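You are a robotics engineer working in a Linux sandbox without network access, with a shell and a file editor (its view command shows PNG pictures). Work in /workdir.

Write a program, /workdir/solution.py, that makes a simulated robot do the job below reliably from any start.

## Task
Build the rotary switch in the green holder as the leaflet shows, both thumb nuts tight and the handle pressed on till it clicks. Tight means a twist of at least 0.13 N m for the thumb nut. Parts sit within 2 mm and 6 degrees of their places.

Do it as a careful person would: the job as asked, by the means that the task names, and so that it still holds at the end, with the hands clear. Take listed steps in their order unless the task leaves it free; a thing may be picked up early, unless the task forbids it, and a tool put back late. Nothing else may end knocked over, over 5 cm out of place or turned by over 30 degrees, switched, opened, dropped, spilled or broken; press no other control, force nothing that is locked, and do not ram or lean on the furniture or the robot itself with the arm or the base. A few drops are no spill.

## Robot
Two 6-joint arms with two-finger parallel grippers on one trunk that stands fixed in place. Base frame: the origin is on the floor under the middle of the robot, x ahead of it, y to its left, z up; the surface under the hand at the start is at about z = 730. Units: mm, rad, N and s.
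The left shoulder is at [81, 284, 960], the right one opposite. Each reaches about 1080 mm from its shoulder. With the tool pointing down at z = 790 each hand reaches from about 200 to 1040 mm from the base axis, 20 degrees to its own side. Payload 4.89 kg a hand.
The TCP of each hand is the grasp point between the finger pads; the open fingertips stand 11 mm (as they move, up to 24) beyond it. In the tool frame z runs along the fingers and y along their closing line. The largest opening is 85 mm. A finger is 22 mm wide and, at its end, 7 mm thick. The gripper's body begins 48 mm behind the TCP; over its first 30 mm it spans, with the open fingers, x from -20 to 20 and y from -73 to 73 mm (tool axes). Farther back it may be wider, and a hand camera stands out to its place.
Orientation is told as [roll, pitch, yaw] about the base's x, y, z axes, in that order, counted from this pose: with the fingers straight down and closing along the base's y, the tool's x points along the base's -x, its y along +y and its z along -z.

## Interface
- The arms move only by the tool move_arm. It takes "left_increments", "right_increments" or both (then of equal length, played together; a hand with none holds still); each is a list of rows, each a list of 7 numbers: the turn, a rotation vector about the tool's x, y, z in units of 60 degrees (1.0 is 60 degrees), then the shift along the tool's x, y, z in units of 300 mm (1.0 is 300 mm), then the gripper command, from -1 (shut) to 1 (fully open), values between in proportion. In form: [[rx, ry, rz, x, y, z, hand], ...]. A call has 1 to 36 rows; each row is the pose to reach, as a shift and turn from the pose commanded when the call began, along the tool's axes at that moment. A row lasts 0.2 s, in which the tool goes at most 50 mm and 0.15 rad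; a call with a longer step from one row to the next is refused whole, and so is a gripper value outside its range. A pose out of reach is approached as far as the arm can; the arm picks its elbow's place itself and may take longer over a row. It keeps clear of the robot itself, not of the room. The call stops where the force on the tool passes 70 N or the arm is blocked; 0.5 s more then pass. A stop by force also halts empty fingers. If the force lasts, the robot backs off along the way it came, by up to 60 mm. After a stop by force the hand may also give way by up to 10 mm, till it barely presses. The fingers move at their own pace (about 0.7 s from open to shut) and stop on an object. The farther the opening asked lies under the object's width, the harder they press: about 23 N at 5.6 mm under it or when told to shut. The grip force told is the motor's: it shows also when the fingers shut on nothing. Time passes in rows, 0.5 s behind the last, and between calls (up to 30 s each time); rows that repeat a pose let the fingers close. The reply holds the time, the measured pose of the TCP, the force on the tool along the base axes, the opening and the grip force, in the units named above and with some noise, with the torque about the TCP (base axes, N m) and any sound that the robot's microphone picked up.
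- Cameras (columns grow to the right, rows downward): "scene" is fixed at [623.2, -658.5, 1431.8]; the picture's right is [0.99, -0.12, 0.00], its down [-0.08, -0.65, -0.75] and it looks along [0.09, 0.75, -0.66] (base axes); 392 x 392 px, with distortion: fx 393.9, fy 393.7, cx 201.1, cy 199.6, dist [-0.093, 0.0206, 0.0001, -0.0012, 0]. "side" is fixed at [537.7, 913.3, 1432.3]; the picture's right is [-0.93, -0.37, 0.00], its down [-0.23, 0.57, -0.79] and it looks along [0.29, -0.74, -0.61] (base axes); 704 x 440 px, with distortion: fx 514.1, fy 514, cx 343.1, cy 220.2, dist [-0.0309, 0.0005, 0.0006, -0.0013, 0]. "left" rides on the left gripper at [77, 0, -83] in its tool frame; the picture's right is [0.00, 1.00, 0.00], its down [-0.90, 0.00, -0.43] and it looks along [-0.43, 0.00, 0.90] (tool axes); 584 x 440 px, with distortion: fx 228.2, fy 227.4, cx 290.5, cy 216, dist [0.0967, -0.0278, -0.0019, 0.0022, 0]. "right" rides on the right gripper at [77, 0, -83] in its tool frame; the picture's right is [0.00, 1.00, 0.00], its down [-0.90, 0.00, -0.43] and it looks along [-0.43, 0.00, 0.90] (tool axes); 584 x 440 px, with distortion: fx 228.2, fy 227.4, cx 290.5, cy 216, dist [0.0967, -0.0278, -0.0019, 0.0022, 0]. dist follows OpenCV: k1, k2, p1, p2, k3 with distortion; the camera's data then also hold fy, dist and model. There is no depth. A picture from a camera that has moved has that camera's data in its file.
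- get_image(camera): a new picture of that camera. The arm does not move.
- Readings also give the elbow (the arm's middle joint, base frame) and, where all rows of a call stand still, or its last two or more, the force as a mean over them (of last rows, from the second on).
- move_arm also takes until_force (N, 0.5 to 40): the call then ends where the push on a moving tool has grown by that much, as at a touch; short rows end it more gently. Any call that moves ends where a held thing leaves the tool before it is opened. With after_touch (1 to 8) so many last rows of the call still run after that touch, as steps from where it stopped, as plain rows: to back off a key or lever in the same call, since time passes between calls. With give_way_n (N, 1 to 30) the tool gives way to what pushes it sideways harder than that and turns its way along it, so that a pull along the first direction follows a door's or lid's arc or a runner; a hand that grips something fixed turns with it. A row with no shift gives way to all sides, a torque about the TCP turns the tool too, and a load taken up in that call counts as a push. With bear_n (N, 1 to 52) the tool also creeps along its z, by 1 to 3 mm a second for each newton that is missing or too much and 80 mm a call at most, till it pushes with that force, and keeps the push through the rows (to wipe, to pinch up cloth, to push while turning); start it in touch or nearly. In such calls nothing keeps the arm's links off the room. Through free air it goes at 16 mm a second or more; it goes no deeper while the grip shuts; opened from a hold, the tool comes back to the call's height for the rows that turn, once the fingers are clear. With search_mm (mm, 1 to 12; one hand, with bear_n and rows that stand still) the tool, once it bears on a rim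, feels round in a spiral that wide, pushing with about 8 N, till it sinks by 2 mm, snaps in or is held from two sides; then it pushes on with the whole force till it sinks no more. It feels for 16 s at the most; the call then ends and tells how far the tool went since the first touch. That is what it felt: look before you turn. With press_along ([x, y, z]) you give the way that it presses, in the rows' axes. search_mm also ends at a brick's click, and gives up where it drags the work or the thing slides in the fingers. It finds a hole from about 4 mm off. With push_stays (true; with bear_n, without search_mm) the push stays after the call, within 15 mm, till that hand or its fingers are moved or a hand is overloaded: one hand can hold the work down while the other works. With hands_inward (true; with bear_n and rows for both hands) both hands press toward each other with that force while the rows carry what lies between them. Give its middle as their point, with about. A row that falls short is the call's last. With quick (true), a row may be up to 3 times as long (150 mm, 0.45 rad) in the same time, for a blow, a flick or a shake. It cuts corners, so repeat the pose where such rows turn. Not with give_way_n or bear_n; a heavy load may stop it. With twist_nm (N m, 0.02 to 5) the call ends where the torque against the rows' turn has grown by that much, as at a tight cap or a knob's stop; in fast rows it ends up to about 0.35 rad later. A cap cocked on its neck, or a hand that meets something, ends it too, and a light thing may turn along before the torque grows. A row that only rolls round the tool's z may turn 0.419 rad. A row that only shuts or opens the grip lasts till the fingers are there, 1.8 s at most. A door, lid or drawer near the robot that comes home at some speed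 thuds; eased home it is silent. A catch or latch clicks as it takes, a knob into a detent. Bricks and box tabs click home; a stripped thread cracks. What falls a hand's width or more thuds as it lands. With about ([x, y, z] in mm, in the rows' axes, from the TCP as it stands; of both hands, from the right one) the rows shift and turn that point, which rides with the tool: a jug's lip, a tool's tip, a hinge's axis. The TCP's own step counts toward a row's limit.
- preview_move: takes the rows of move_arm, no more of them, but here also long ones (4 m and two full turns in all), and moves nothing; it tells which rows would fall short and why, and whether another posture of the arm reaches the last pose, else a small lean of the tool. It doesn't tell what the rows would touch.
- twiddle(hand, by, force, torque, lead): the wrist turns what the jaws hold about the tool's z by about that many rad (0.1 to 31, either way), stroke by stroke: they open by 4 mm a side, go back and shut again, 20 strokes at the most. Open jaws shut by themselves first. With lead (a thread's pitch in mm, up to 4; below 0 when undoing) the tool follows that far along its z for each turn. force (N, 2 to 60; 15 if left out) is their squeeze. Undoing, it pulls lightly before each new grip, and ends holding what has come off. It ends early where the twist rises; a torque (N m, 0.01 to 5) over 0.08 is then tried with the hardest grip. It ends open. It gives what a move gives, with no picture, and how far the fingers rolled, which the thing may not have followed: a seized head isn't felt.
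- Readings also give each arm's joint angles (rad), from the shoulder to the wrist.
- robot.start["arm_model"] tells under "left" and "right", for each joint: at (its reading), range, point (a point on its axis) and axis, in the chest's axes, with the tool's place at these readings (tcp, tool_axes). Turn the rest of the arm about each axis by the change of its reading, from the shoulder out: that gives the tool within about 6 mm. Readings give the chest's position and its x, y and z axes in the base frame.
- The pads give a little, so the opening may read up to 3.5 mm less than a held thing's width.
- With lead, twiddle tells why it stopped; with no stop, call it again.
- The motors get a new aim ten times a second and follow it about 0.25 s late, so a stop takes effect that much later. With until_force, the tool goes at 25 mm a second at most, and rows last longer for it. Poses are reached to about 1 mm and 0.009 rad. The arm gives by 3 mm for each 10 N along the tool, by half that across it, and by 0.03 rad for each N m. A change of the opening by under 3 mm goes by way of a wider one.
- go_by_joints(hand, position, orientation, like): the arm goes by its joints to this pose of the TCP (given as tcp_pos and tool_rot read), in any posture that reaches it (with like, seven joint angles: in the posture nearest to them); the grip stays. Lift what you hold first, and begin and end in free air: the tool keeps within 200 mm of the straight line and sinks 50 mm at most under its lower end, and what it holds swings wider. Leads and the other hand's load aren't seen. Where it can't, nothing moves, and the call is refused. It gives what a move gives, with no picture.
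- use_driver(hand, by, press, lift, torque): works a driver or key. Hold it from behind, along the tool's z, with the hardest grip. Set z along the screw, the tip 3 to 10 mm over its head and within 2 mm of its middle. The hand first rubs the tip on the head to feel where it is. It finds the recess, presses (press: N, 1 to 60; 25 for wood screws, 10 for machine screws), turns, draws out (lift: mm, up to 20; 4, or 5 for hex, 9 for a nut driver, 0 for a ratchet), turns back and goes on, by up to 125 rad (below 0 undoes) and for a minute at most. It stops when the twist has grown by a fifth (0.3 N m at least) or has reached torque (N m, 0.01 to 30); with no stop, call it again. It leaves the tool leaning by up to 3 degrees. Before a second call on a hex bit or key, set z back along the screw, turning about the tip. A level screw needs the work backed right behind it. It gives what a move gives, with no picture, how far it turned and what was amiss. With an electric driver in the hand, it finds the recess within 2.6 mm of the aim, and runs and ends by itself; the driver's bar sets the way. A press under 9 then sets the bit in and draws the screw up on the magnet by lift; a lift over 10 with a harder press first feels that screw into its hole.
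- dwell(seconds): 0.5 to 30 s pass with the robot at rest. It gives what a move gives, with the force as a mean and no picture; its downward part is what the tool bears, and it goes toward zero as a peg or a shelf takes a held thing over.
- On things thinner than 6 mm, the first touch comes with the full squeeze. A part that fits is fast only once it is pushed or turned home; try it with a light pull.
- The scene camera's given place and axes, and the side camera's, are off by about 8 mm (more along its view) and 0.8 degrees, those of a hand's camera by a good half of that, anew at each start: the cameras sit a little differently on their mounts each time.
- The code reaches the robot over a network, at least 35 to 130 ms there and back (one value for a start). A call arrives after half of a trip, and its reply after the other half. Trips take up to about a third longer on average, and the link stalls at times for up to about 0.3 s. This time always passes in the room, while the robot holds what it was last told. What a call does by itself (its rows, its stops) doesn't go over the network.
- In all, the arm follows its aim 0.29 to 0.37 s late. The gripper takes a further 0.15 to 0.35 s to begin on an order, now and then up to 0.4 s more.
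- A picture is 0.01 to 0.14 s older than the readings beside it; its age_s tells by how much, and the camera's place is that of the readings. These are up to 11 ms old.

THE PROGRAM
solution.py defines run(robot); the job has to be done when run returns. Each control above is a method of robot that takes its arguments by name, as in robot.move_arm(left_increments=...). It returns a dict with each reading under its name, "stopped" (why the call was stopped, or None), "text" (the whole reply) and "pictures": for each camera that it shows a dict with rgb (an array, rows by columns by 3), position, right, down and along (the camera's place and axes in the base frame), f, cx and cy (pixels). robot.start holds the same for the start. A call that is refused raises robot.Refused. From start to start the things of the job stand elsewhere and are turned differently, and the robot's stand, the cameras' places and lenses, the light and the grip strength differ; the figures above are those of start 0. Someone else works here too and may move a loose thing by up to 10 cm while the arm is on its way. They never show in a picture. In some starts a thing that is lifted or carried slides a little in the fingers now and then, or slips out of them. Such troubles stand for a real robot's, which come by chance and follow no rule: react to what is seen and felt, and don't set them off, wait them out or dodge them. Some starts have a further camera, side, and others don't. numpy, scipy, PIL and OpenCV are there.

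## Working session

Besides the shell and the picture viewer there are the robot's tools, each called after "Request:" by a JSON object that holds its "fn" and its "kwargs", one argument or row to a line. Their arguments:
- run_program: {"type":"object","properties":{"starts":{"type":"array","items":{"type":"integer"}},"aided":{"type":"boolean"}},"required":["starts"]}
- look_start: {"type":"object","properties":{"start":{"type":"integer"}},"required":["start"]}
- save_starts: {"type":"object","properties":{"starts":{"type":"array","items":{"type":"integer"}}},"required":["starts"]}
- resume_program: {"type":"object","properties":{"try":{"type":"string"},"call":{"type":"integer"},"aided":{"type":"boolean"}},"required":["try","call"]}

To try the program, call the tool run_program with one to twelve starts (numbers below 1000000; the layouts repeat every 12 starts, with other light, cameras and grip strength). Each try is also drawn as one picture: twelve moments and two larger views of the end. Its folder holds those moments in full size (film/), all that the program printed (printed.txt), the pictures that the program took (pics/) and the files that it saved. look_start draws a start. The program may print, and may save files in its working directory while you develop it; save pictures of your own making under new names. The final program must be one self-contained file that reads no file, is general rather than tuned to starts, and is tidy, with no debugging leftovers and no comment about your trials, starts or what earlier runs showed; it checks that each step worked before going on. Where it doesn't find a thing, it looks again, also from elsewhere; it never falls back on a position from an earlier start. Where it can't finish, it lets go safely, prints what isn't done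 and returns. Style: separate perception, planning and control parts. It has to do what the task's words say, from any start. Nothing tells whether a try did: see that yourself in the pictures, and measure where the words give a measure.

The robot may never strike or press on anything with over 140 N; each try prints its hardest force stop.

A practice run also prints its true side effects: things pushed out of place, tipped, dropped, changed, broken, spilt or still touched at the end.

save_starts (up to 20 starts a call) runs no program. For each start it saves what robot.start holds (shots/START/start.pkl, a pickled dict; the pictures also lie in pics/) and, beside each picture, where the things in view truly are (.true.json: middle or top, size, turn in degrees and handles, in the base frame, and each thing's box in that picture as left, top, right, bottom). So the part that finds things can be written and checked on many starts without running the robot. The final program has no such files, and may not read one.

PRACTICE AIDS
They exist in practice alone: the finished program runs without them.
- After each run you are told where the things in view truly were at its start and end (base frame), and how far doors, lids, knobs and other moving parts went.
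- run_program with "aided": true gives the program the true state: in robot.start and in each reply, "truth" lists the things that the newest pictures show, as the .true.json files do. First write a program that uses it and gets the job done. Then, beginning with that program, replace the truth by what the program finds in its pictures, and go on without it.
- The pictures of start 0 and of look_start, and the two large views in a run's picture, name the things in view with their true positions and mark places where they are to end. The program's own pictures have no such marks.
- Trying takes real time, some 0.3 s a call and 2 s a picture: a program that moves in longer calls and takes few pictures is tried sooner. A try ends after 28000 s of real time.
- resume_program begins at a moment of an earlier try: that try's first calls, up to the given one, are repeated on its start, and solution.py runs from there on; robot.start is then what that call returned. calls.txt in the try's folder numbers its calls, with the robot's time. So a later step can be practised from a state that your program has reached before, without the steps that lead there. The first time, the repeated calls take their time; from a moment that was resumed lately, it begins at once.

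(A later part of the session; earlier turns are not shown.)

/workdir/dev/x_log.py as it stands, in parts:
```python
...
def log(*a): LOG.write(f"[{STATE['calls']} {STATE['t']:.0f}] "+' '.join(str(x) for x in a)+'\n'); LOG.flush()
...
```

Request:
{"fn": "run_program", "kwargs": {
  "starts": [1001,1004,2002,2005,3003,3006]
}}

```text
start 1001: the program ran to its end; ended at 2083 s after 869 calls; force stops 0; side effects: none; picture: runs/020_start1001/film.png
truly, at the start (base frame, mm): rear plate middle [636.0, -32.0, 771.0], turned -46.0 degrees; flat spindle middle [855.0, -130.0, 778.0], turned -90.0 degrees; contact deck middle [620.0, 97.0, 737.0], turned 4.0 degrees; red cam middle [858.0, -67.0, 735.0], turned 66.0 degrees; contact bridge middle [722.0, -317.0, 735.0], turned -166.0 degrees; contact bridge middle [708.0, -427.0, 735.0], turned 100.0 degrees; contact deck middle [805.0, 187.0, 737.0], turned 67.0 degrees; yellow cam middle [748.0, -150.0, 735.0], turned 18.0 degrees; contact bridge middle [726.0, -240.0, 735.0], turned 71.0 degrees; contact bridge middle [506.0, -214.0, 735.0], turned -103.0 degrees; contact deck middle [858.0, 356.0, 737.0], turned -148.0 degrees; blue cam middle [848.0, 34.0, 735.0], turned 77.0 degrees; contact bridge middle [656.0, -161.0, 735.0], turned 26.0 degrees; contact bridge middle [682.0, -126.0, 735.0], turned 167.0 degrees; front plate middle [580.0, 378.0, 738.0], turned -79.0 degrees; marking plate middle [624.0, 247.0, 734.0], turned -28.0 degrees
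truly, at the end (base frame, mm): rear plate middle [740.0, 5.0, 781.0], turned 90.0 degrees; flat spindle middle [741.0, 5.0, 789.0], turned -90.0 degrees; contact deck middle [740.0, 4.0, 795.0], turned 90.0 degrees; red cam middle [740.0, 5.0, 774.0], turned -90.0 degrees; contact bridge middle [721.0, 5.0, 774.0], turned -90.0 degrees; contact deck middle [740.0, 5.0, 765.0], turned -90.0 degrees; yellow cam middle [741.0, 5.0, 789.0], turned 90.0 degrees; contact bridge middle [760.0, 4.0, 789.0], turned -90.0 degrees; contact bridge middle [722.0, 4.0, 789.0], turned -90.0 degrees; contact deck middle [741.0, 4.0, 780.0], turned 90.0 degrees; blue cam middle [740.0, 5.0, 804.0], turned 90.0 degrees; contact bridge middle [718.0, -134.0, 734.0], turned -63.0 degrees; contact bridge middle [721.0, 4.0, 804.0], turned -90.0 degrees; front plate middle [741.0, 5.0, 811.0], turned -89.0 degrees; marking plate middle [741.0, 5.0, 818.0], turned 90.0 degrees; thumb nut middle [740.0, -26.0, 820.0], turned 119.0 degrees
rear plate: dev slip of rear plate
red cam: dev slip of red cam
bridge 2: dev slip of bridge
front plate: dev slip of front plate
thumb nut 1: the fingers met something beside the thumb nut
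handle: dev slip of handle

start 1004: the program ran to its end; ended at 2287 s after 747 calls; force stops 0; side effects: none; picture: runs/020_start1004/film.png
truly, at the start (base frame, mm): rear plate middle [700.0, 106.0, 771.0], turned -131.0 degrees; flat spindle middle [955.0, -130.0, 778.0], turned -90.0 degrees; contact deck middle [796.0, 331.0, 737.0], turned 141.0 degrees; red cam middle [739.0, -90.0, 735.0], turned 88.0 degrees; contact bridge middle [855.0, 256.0, 735.0], turned 95.0 degrees; contact bridge middle [977.0, -236.0, 735.0], turned 141.0 degrees; contact deck middle [619.0, 313.0, 737.0], turned 110.0 degrees; yellow cam middle [758.0, -296.0, 735.0], turned 43.0 degrees; contact bridge middle [677.0, -119.0, 735.0], turned 64.0 degrees; contact bridge middle [929.0, -286.0, 735.0], turned 29.0 degrees; contact deck middle [946.0, 231.0, 737.0], turned -31.0 degrees; blue cam middle [754.0, -242.0, 735.0], turned 37.0 degrees; contact bridge middle [851.0, -159.0, 735.0], turned 39.0 degrees; contact bridge middle [929.0, -355.0, 735.0], turned 100.0 degrees; front plate middle [965.0, -19.0, 738.0], turned 11.0 degrees; marking plate middle [720.0, -5.0, 734.0], turned 71.0 degrees
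truly, at the end (base frame, mm): rear plate middle [838.0, -8.0, 789.0], turned -91.0 degrees; flat spindle middle [838.0, -8.0, 797.0], turned -91.0 degrees; contact deck middle [712.0, 125.0, 758.0], turned 0.0 degrees; red cam middle [838.0, -8.0, 782.0], turned 89.0 degrees; contact bridge middle [855.0, 256.0, 735.0], turned 95.0 degrees; contact bridge middle [820.0, -8.0, 782.0], turned 89.0 degrees; contact deck middle [619.0, 313.0, 737.0], turned 110.0 degrees; yellow cam middle [758.0, -296.0, 735.0], turned 43.0 degrees; contact bridge middle [677.0, -119.0, 735.0], turned 64.0 degrees; contact bridge middle [857.0, -9.0, 782.0], turned -91.0 degrees; contact deck middle [838.0, -8.0, 773.0], turned -91.0 degrees; blue cam middle [754.0, -242.0, 735.0], turned 37.0 degrees; contact bridge middle [825.0, -34.0, 787.0], turned 93.0 degrees; contact bridge middle [929.0, -355.0, 735.0], turned 100.0 degrees; front plate middle [965.0, -19.0, 738.0], turned 11.0 degrees; marking plate middle [720.0, -5.0, 734.0], turned 71.0 degrees
rear plate: dev slip of rear plate
red cam: dev slip of red cam
bridge 2: dev slip of bridge
deck 2: the left hand did not get through (it fell short)
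Giving up: the deck 2 could not be fitted. Not done: deck 2, yellow cam, bridge 3, bridge 4, deck 3, blue cam, bridge 5, bridge 6, front plate, thumb nut 1, thumb nut 2, marking plate, handle.

start 2002: the program ran to its end; ended at 2344 s after 803 calls; force stops 0; side effects: none; picture: runs/020_start2002/film.png
truly, at the start (base frame, mm): rear plate middle [681.0, 119.0, 771.0], turned 95.0 degrees; flat spindle middle [955.0, -180.0, 778.0], turned -90.0 degrees; contact deck middle [728.0, -17.0, 737.0], turned -95.0 degrees; red cam middle [670.0, -121.0, 735.0], turned 67.0 degrees; contact bridge middle [699.0, -307.0, 735.0], turned 59.0 degrees; contact bridge middle [600.0, -148.0, 735.0], turned 2.0 degrees; contact deck middle [868.0, 117.0, 737.0], turned -135.0 degrees; yellow cam middle [940.0, -118.0, 735.0], turned 151.0 degrees; contact bridge middle [955.0, -274.0, 735.0], turned 53.0 degrees; contact bridge middle [985.0, -123.0, 735.0], turned 40.0 degrees; contact deck middle [828.0, 308.0, 737.0], turned -129.0 degrees; blue cam middle [865.0, -177.0, 735.0], turned -15.0 degrees; contact bridge middle [843.0, -431.0, 735.0], turned 177.0 degrees; contact bridge middle [866.0, -278.0, 735.0], turned -118.0 degrees; front plate middle [968.0, 79.0, 738.0], turned -78.0 degrees; marking plate middle [719.0, 209.0, 734.0], turned 37.0 degrees
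truly, at the end (base frame, mm): rear plate middle [840.0, -46.0, 781.0], turned 90.0 degrees; flat spindle middle [840.0, -46.0, 789.0], turned -90.0 degrees; contact deck middle [711.0, -26.0, 737.0], turned 91.0 degrees; red cam middle [840.0, -46.0, 774.0], turned 90.0 degrees; contact bridge middle [821.0, -46.0, 774.0], turned 90.0 degrees; contact bridge middle [860.0, -45.0, 774.0], turned 90.0 degrees; contact deck middle [868.0, 117.0, 737.0], turned -135.0 degrees; yellow cam middle [940.0, -118.0, 735.0], turned 151.0 degrees; contact bridge middle [896.0, -209.0, 735.0], turned 57.0 degrees; contact bridge middle [985.0, -123.0, 735.0], turned 40.0 degrees; contact deck middle [841.0, -45.0, 765.0], turned 90.0 degrees; blue cam middle [865.0, -177.0, 735.0], turned -15.0 degrees; contact bridge middle [843.0, -431.0, 735.0], turned 177.0 degrees; contact bridge middle [867.0, -219.0, 735.0], turned -71.0 degrees; front plate middle [968.0, 79.0, 738.0], turned -78.0 degrees; marking plate middle [719.0, 209.0, 734.0], turned 37.0 degrees
spindle: dev slip of spindle
bridge 1: the bridge left the fingers
bridge 1: dev slip of bridge
deck 2: dev slip of deck
Giving up: the deck 2 could not be fitted. Not done: deck 2, yellow cam, bridge 3, bridge 4, deck 3, blue cam, bridge 5, bridge 6, front plate, thumb nut 1, thumb nut 2, marking plate, handle.

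start 2005: the program ran to its end; ended at 3674 s after 928 calls; force stops 0; side effects: none; picture: runs/020_start2005/film.png
truly, at the start (base frame, mm): rear plate middle [757.0, 225.0, 771.0], turned 14.0 degrees; flat spindle middle [905.0, -80.0, 778.0], turned -90.0 degrees; contact deck middle [623.0, 342.0, 737.0], turned -94.0 degrees; red cam middle [743.0, -198.0, 735.0], turned 49.0 degrees; contact bridge middle [701.0, -63.0, 735.0], turned -177.0 degrees; contact bridge middle [753.0, -311.0, 735.0], turned 129.0 degrees; contact deck middle [725.0, 413.0, 737.0], turned -145.0 degrees; yellow cam middle [598.0, -95.0, 735.0], turned 2.0 degrees; contact bridge middle [657.0, 25.0, 735.0], turned -159.0 degrees; contact bridge middle [818.0, -196.0, 735.0], turned -47.0 degrees; contact deck middle [889.0, 379.0, 737.0], turned -171.0 degrees; blue cam middle [883.0, -30.0, 735.0], turned 18.0 degrees; contact bridge middle [729.0, -147.0, 735.0], turned 74.0 degrees; contact bridge middle [897.0, -218.0, 735.0], turned 160.0 degrees; front plate middle [888.0, 172.0, 738.0], turned 91.0 degrees; marking plate middle [820.0, -79.0, 734.0], turned 82.0 degrees
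truly, at the end (base frame, mm): rear plate middle [790.0, 55.0, 781.0], turned -90.0 degrees; flat spindle middle [828.0, 11.0, 792.0], turned -90.0 degrees; contact deck middle [623.0, 342.0, 737.0], turned -94.0 degrees; red cam middle [743.0, -198.0, 735.0], turned 49.0 degrees; contact bridge middle [701.0, -63.0, 735.0], turned -177.0 degrees; contact bridge middle [753.0, -311.0, 735.0], turned 129.0 degrees; contact deck middle [725.0, 413.0, 737.0], turned -145.0 degrees; yellow cam middle [598.0, -95.0, 735.0], turned 2.0 degrees; contact bridge middle [657.0, 25.0, 735.0], turned -159.0 degrees; contact bridge middle [818.0, -196.0, 735.0], turned -47.0 degrees; contact deck middle [889.0, 379.0, 737.0], turned -171.0 degrees; blue cam middle [883.0, -30.0, 735.0], turned 18.0 degrees; contact bridge middle [729.0, -147.0, 735.0], turned 74.0 degrees; contact bridge middle [897.0, -218.0, 735.0], turned 160.0 degrees; front plate middle [888.0, 172.0, 738.0], turned 91.0 degrees; marking plate middle [820.0, -79.0, 734.0], turned 82.0 degrees
spindle: dev slip of spindle
No spindle in sight.
No spindle in sight.
No spindle in sight.
No spindle in sight.
No spindle in sight.
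No spindle in sight.
No spindle in sight.
No spindle in sight.
spindle: the right hand did not get through (stopped in row 12 (right hand): the arm was blocked; the commanded pose is now the measured one)
No spindle in sight.
No spindle in sight.
No spindle in sight.
No spindle in sight.
No spindle in sight.
No spindle in sight.
No spindle in sight.
No spindle in sight.
No spindle in sight.
No spindle in sight.
No spindle in sight.
Giving up: the spindle could not be fitted. Not done: spindle, deck 1, red cam, bridge 1, bridge 2, deck 2, yellow cam, bridge 3, bridge 4, deck 3, blue cam, bridge 5, bridge 6, front plate, thumb nut 1, thumb nut 2, marking plate, handle.

start 3003: the program ran to its end; ended at 1594 s after 573 calls; force stops 0; side effects: none; picture: runs/020_start3003/film.png
truly, at the start (base frame, mm): rear plate middle [598.0, 310.0, 771.0], turned -65.0 degrees; flat spindle middle [905.0, 20.0, 778.0], turned -90.0 degrees; contact deck middle [902.0, 517.0, 737.0], turned -168.0 degrees; red cam middle [928.0, 234.0, 735.0], turned 139.0 degrees; contact bridge middle [811.0, -46.0, 735.0], turned -156.0 degrees; contact bridge middle [893.0, 140.0, 735.0], turned 20.0 degrees; contact deck middle [656.0, 134.0, 737.0], turned 142.0 degrees; yellow cam middle [882.0, -80.0, 735.0], turned 107.0 degrees; contact bridge middle [740.0, -153.0, 735.0], turned 158.0 degrees; contact bridge middle [601.0, 45.0, 735.0], turned 45.0 degrees; contact deck middle [756.0, 338.0, 737.0], turned 31.0 degrees; blue cam middle [976.0, -170.0, 735.0], turned -38.0 degrees; contact bridge middle [760.0, 62.0, 735.0], turned 98.0 degrees; contact bridge middle [858.0, 279.0, 735.0], turned -105.0 degrees; front plate middle [893.0, 349.0,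 738.0], turned -160.0 degrees; marking plate middle [877.0, 90.0, 734.0], turned 105.0 degrees
truly, at the end (base frame, mm): rear plate middle [790.0, 155.0, 781.0], turned -90.0 degrees; flat spindle middle [790.0, 155.0, 789.0], turned -90.0 degrees; contact deck middle [791.0, 155.0, 795.0], turned 90.0 degrees; red cam middle [790.0, 155.0, 774.0], turned 90.0 degrees; contact bridge middle [771.0, 155.0, 774.0], turned -90.0 degrees; contact bridge middle [680.0, 155.0, 735.0], turned 89.0 degrees; contact deck middle [789.0, 154.0, 780.0], turned 90.0 degrees; yellow cam middle [790.0, 155.0, 789.0], turned 90.0 degrees; contact bridge middle [808.0, 154.0, 789.0], turned -90.0 degrees; contact bridge middle [771.0, 154.0, 789.0], turned 90.0 degrees; contact deck middle [790.0, 156.0, 765.0], turned -90.0 degrees; blue cam middle [977.0, -171.0, 735.0], turned -38.0 degrees; contact bridge middle [809.0, 155.0, 774.0], turned -90.0 degrees; contact bridge middle [877.0, 280.0, 735.0], turned -40.0 degrees; front plate middle [893.0, 349.0, 738.0], turned -160.0 degrees; marking plate middle [877.0, 90.0, 734.0], turned 105.0 degrees
deck 1: dev slip of deck
bridge 3: dev slip of bridge
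blue cam: the right hand has no clear way
blue cam: the right hand has no clear way
blue cam: the right hand has no clear way
blue cam: the right hand has no clear way
blue cam: the right hand has no clear way
blue cam: the right hand has no clear way
blue cam: the right hand has no clear way
blue cam: the right hand has no clear way
blue cam: the right hand has no clear way
blue cam: the right hand has no clear way
blue cam: the right hand has no clear way
blue cam: the right hand has no clear way
blue cam: the right hand has no clear way
blue cam: the right hand has no clear way
blue cam: the right hand has no clear way
blue cam: the right hand has no clear way
blue cam: the right hand has no clear way
blue cam: the right hand has no clear way
blue cam: the right hand has no clear way
blue cam: the right hand has no clear way
Giving up: the blue cam could not be fitted. Not done: blue cam, bridge 5, bridge 6, front plate, thumb nut 1, thumb nut 2, marking plate, handle.
While finishing: the right hand has no clear way
While finishing: the right hand did not get through (it fell short)
While finishing: the right hand has no clear way

start 3006: the program ran to its end; ended at 1577 s after 558 calls; force stops 0; side effects: none; picture: runs/020_start3006/film.png
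truly, at the start (base frame, mm): rear plate middle [613.0, -81.0, 771.0], turned 60.0 degrees; flat spindle middle [755.0, -80.0, 778.0], turned -90.0 degrees; contact deck middle [491.0, 236.0, 737.0], turned 12.0 degrees; red cam middle [543.0, -32.0, 735.0], turned -179.0 degrees; contact bridge middle [712.0, 153.0, 735.0], turned 75.0 degrees; contact bridge middle [706.0, 183.0, 735.0], turned 8.0 degrees; contact deck middle [606.0, 332.0, 737.0], turned -80.0 degrees; yellow cam middle [378.0, -48.0, 735.0], turned 61.0 degrees; contact bridge middle [905.0, -179.0, 735.0], turned -95.0 degrees; contact bridge middle [780.0, 17.0, 735.0], turned 36.0 degrees; contact deck middle [751.0, 398.0, 737.0], turned -10.0 degrees; blue cam middle [611.0, 184.0, 735.0], turned -7.0 degrees; contact bridge middle [736.0, -142.0, 735.0], turned -171.0 degrees; contact bridge middle [800.0, -181.0, 735.0], turned -64.0 degrees; front plate middle [428.0, 136.0, 738.0], turned 30.0 degrees; marking plate middle [719.0, 261.0, 734.0], turned 92.0 degrees
truly, at the end (base frame, mm): rear plate middle [640.0, 54.0, 781.0], turned 90.0 degrees; flat spindle middle [639.0, 55.0, 789.0], turned -90.0 degrees; contact deck middle [491.0, 236.0, 737.0], turned 12.0 degrees; red cam middle [543.0, -32.0, 735.0], turned -179.0 degrees; contact bridge middle [712.0, 153.0, 735.0], turned 75.0 degrees; contact bridge middle [706.0, 183.0, 735.0], turned 8.0 degrees; contact deck middle [570.0, 334.0, 758.0], turned 0.0 degrees; yellow cam middle [378.0, -48.0, 735.0], turned 61.0 degrees; contact bridge middle [780.0, 17.0, 735.0], turned 36.0 degrees; contact deck middle [751.0, 398.0, 737.0], turned -10.0 degrees; blue cam middle [611.0, 186.0, 735.0], turned -6.0 degrees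; contact bridge middle [736.0, -142.0, 735.0], turned -171.0 degrees; contact bridge middle [800.0, -181.0, 735.0], turned -64.0 degrees; front plate middle [428.0, 136.0, 738.0], turned 30.0 degrees; marking plate middle [719.0, 261.0, 734.0], turned 92.0 degrees; thumb nut middle [561.0, 122.0, 736.0], turned 158.0 degrees
deck 1: dev slip of deck
deck 1: the deck left the fingers
deck 1: the deck left the fingers
Giving up: the deck 1 could not be fitted. Not done: deck 1, red cam, bridge 1, bridge 2, deck 2, yellow cam, bridge 3, bridge 4, deck 3, blue cam, bridge 5, bridge 6, front plate, thumb nut 1, thumb nut 2, marking plate, handle.
```

```bash
cd /workdir/dev; cat > hl.sh <<'E'
#!/bin/bash
# hl.sh run pattern nlines [occurrence] : high-level lines only
awk -v p="$2" -v k="${4:-1}" '$0~p{c++} c>=k' /workdir/runs/$1*/log.txt | grep -v -E "^\S+ \S+     |STEP" | sed -E "s/ +/ /g; s/\[ /[/g; s/ cpu [0-9]+//; s/'//g; s/^\[[0-9]+ /[/; s/\.[0-9] / /g; s/\.[0-9]?\]/]/g; s/\. / /g" | cut -c1-${W:-190} | head -$3
E
chmod +x hl.sh; ./hl.sh 020_start1001 SLIP 75 | grep -v -E "SEEN \((deck|.* cam|spindle)|PLACED (deck|spin)"; grep cpu ../runs/020_start1001/log.txt | tail -1
```

```text
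[210] SLIP rear plate [636 -32 799] yaw -46 tilt 0 sc 1.00 from seat [-103.27 -36.79 19 ]
[213] TROUBLE dev slip of rear plate
[213] RECOVER
[216] SEARCH rear plate [636 -32 788]
[231] FALLEN 2 [rear plate [636 -32 770] yaw 134 tilt 0 sc 0.62, rear plate [641 41 770] yaw 5 tilt 0 sc 0.19]
[261] EXAMINE rear plate [636 -32 770] yaw 134 tilt 0 sc 0.62 -> rear plate [636 -32 770] yaw -46 tilt 0 sc 0.61
[261] TAKE rear plate [636 -32 770] yaw -46 tilt 0 sc 0.61 right w 56 open 78 lean [-0 -0] cost 0.5
[274] SEEN (rear plate, [-0.02 0.11 0 ] [-0 0 0.07], 0.64)
[311] PLACED rear plate [-0.69 -0.49 0.45] [-0.04 0.47 0.14] 0.57
[311] TAKE spindle [854 -130 777] yaw 90 tilt 0 sc 1.00 right w 10 open 32 lean [0 0] cost 0.0
[343] TAKE deck [805 186 737] yaw 67 tilt 0 sc 0.73 left w 56 open 78 lean [0 0] cost 1.0
[393] TAKE red cam [857 -66 735] yaw 66 tilt 0 sc 0.70 right w 17 open 39 lean [0 -0] cost 0.9
[427] SLIP red cam [755 -5 855] yaw 87 tilt 0 sc 1.00 from seat [15.44 -10.53 81 ]
[429] TROUBLE dev slip of red cam
[429] RECOVER
[432] SEARCH red cam [755 -6 879]
[451] FALLEN 1 [red cam [758 -5 778] yaw 88 tilt 0 sc 0.64]
[487] EXAMINE red cam [758 -5 778] yaw 88 tilt 0 sc 0.64 -> red cam [757 -6 778] yaw -92 tilt 0 sc 0.59
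[487] TAKE red cam [757 -6 778] yaw -92 tilt 0 sc 0.59 right w 23 open 46 lean [-0 0.01] cost 2.7
[516] PUT [630 -15 730 ] yaw 90 tilt 0 False
[558] EXAMINE red cam [630 -15 735] yaw 90 tilt 0 sc 1.00 -> red cam [629 -15 735] yaw 90 tilt 0 sc 0.73
[558] TAKE red cam [629 -15 735] yaw 90 tilt 0 sc 0.73 right w 17 open 39 lean [0 0] cost 0.2
[590] PLACED red cam [-0.04 0.32 0.01] [-0.36 0.31 0.26] 0.5
[590] TAKE bridge [681 -126 735] yaw -12 tilt 0 sc 0.75 right w 16 open 38 lean [0 -0] cost 0.2
[596] SEEN (bridge, [0.13 -0.08 -0 ] [0 0 -0.42], 0.75)
[622] PLACED bridge [-0.32 -0.06 0 ] [-0.04 -0.14 0 ] 0.54
[622] TAKE bridge [656 -160 735] yaw 26 tilt 0 sc 0.73 right w 16 open 38 lean [0 -0] cost 0.3
[634] SEEN (bridge, [0.03 0.45 -0 ] [-0 -0 0], 0.69)
[644] SLIP bridge [682 -96 765] yaw -128 tilt 0 sc 1.00 from seat [-38 -101 -7.89]
[647] TROUBLE dev slip of bridge
[647] RECOVER
[650] SEARCH bridge [677 -92 790]
[665] FALLEN 11 [bridge [721 -131 734] yaw 117 tilt 90 sc 0.64, bridge [620 95 736] yaw -175 tilt 90 sc 0.61, bridge [719 4 768] yaw 90 tilt 180 sc 0.58]
[721] EXAMINE bridge [721 -131 734] yaw 117 tilt 90 sc 0.64 -> bridge [721 -131 734] yaw 116 tilt 90 sc 0.48
[750] EXAMINE bridge [719 4 768] yaw 90 tilt 180 sc 0.58 -> bridge [720 5 769] yaw -89 tilt 81 sc 0.48
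[783] EXAMINE bridge [620 95 736] yaw -175 tilt 90 sc 0.61 -> None
[807] FALLEN 18 [bridge [721 -132 734] yaw 117 tilt 90 sc 0.64, bridge [621 77 741] yaw 180 tilt 90 sc 0.58, bridge [720 4 770] yaw 91 tilt 90 sc 0.58]
[861] EXAMINE bridge [756 5 774 ] yaw 91 tilt 7 sc 0.56 -> bridge [757 5 773] yaw 90 tilt 0 sc 0.57
[861] TAKE bridge [757 5 773] yaw 90 tilt 0 sc 0.57 right w 15 open 38 lean [-0 0] cost 6.3
[894] PUT [630 -15 730 ] yaw 90 tilt 0 False
[925] EXAMINE bridge [630 -15 735] yaw 90 tilt 0 sc 1.00 -> bridge [630 -14 735] yaw 90 tilt 0 sc 0.72
[925] TAKE bridge [721 -317 735] yaw 14 tilt 0 sc 0.71 right w 16 open 38 lean [0 0] cost 0.3
[938] SEEN (bridge, [-0.14 -0.06 -0 ] [-0 0 -0.35], 0.74)
[967] PLACED bridge [-0.79 -0.11 0.58] [0.78 -0.13 0.85] 0.45
[967] TAKE deck [857 356 737] yaw 32 tilt 0 sc 0.72 left w 56 open 78 lean [-0 -0] cost 0.8
[1020] TAKE yellow cam [748 -150 735] yaw 18 tilt 0 sc 0.74 left w 19 open 41 lean [0 -0] cost 0.5
[1052] PLACED yellow cam [0.05 0.43 0.07] [1.06 -0.27 0.42] 0.64
[1052] TAKE bridge [725 -240 735] yaw 71 tilt 0 sc 0.69 right w 16 open 38 lean [0 -0] cost 0.8
[1070] SEEN (bridge, [-0.29 0.29 -0 ] [0 -0 -0.03], 0.69)
[1099] PLACED bridge [0.32 0 0.07] [0 0.02 -0.12] 0.67
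[1099] TAKE bridge [505 -214 735] yaw 79 tilt 0 sc 0.56 right w 16 open 38 lean [0 -0] cost 0.1
[1109] SEEN (bridge, [0.27 0.04 -0 ] [0 -0 -3.35], 0.5)
[1137] PLACED bridge [-0.72 0.76 -0.01] [0.45 -0.49 1.44] 0.52
[1137] TAKE deck [619 96 737] yaw 5 tilt 0 sc 0.71 right w 56 open 78 lean [-0 0] cost 0.1
[1172] TAKE blue cam [848 34 735] yaw 77 tilt 0 sc 0.71 left w 20 open 42 lean [0 0] cost 1.0
[1221] PLACED blue cam [0.19 -1.27 0.23] [0.41 -0 -0.36] 0.51
[1221] TAKE bridge [707 -427 735] yaw -80 tilt 0 sc 0.53 right w 16 open 38 lean [0 -0] cost 0.8
[1238] SEEN (bridge, [-0.42 0.18 0 ] [-0 -0 0.92], 0.56)
[1267] PLACED bridge [0.01 0.17 0 ] [0 0 -0.34] 0.62
[1267] TAKE bridge [630 -14 735] yaw 90 tilt 0 sc 0.72 right w 16 open 38 lean [0 -0] cost 0.1
[1277] SEEN (bridge, [-0 0.28 0 ] [0 0 0.44], 0.69)
[1303] PLACED bridge [0.59 -0.66 -0.78] [-1 0.14 0.19] 0.5
[1303] TAKE front plate [579 378 738] yaw 101 tilt 0 sc 0.67 left w 56 open 78 lean [-0 -0] cost 1.0
[841 2030]  TAKE handle [ 828.4 -247.9  742.5] yaw -140 tilt 0 sc 0.57 right w 13.0 open 35 lean [-0.  0.] cost 0.1 cpu 295
```

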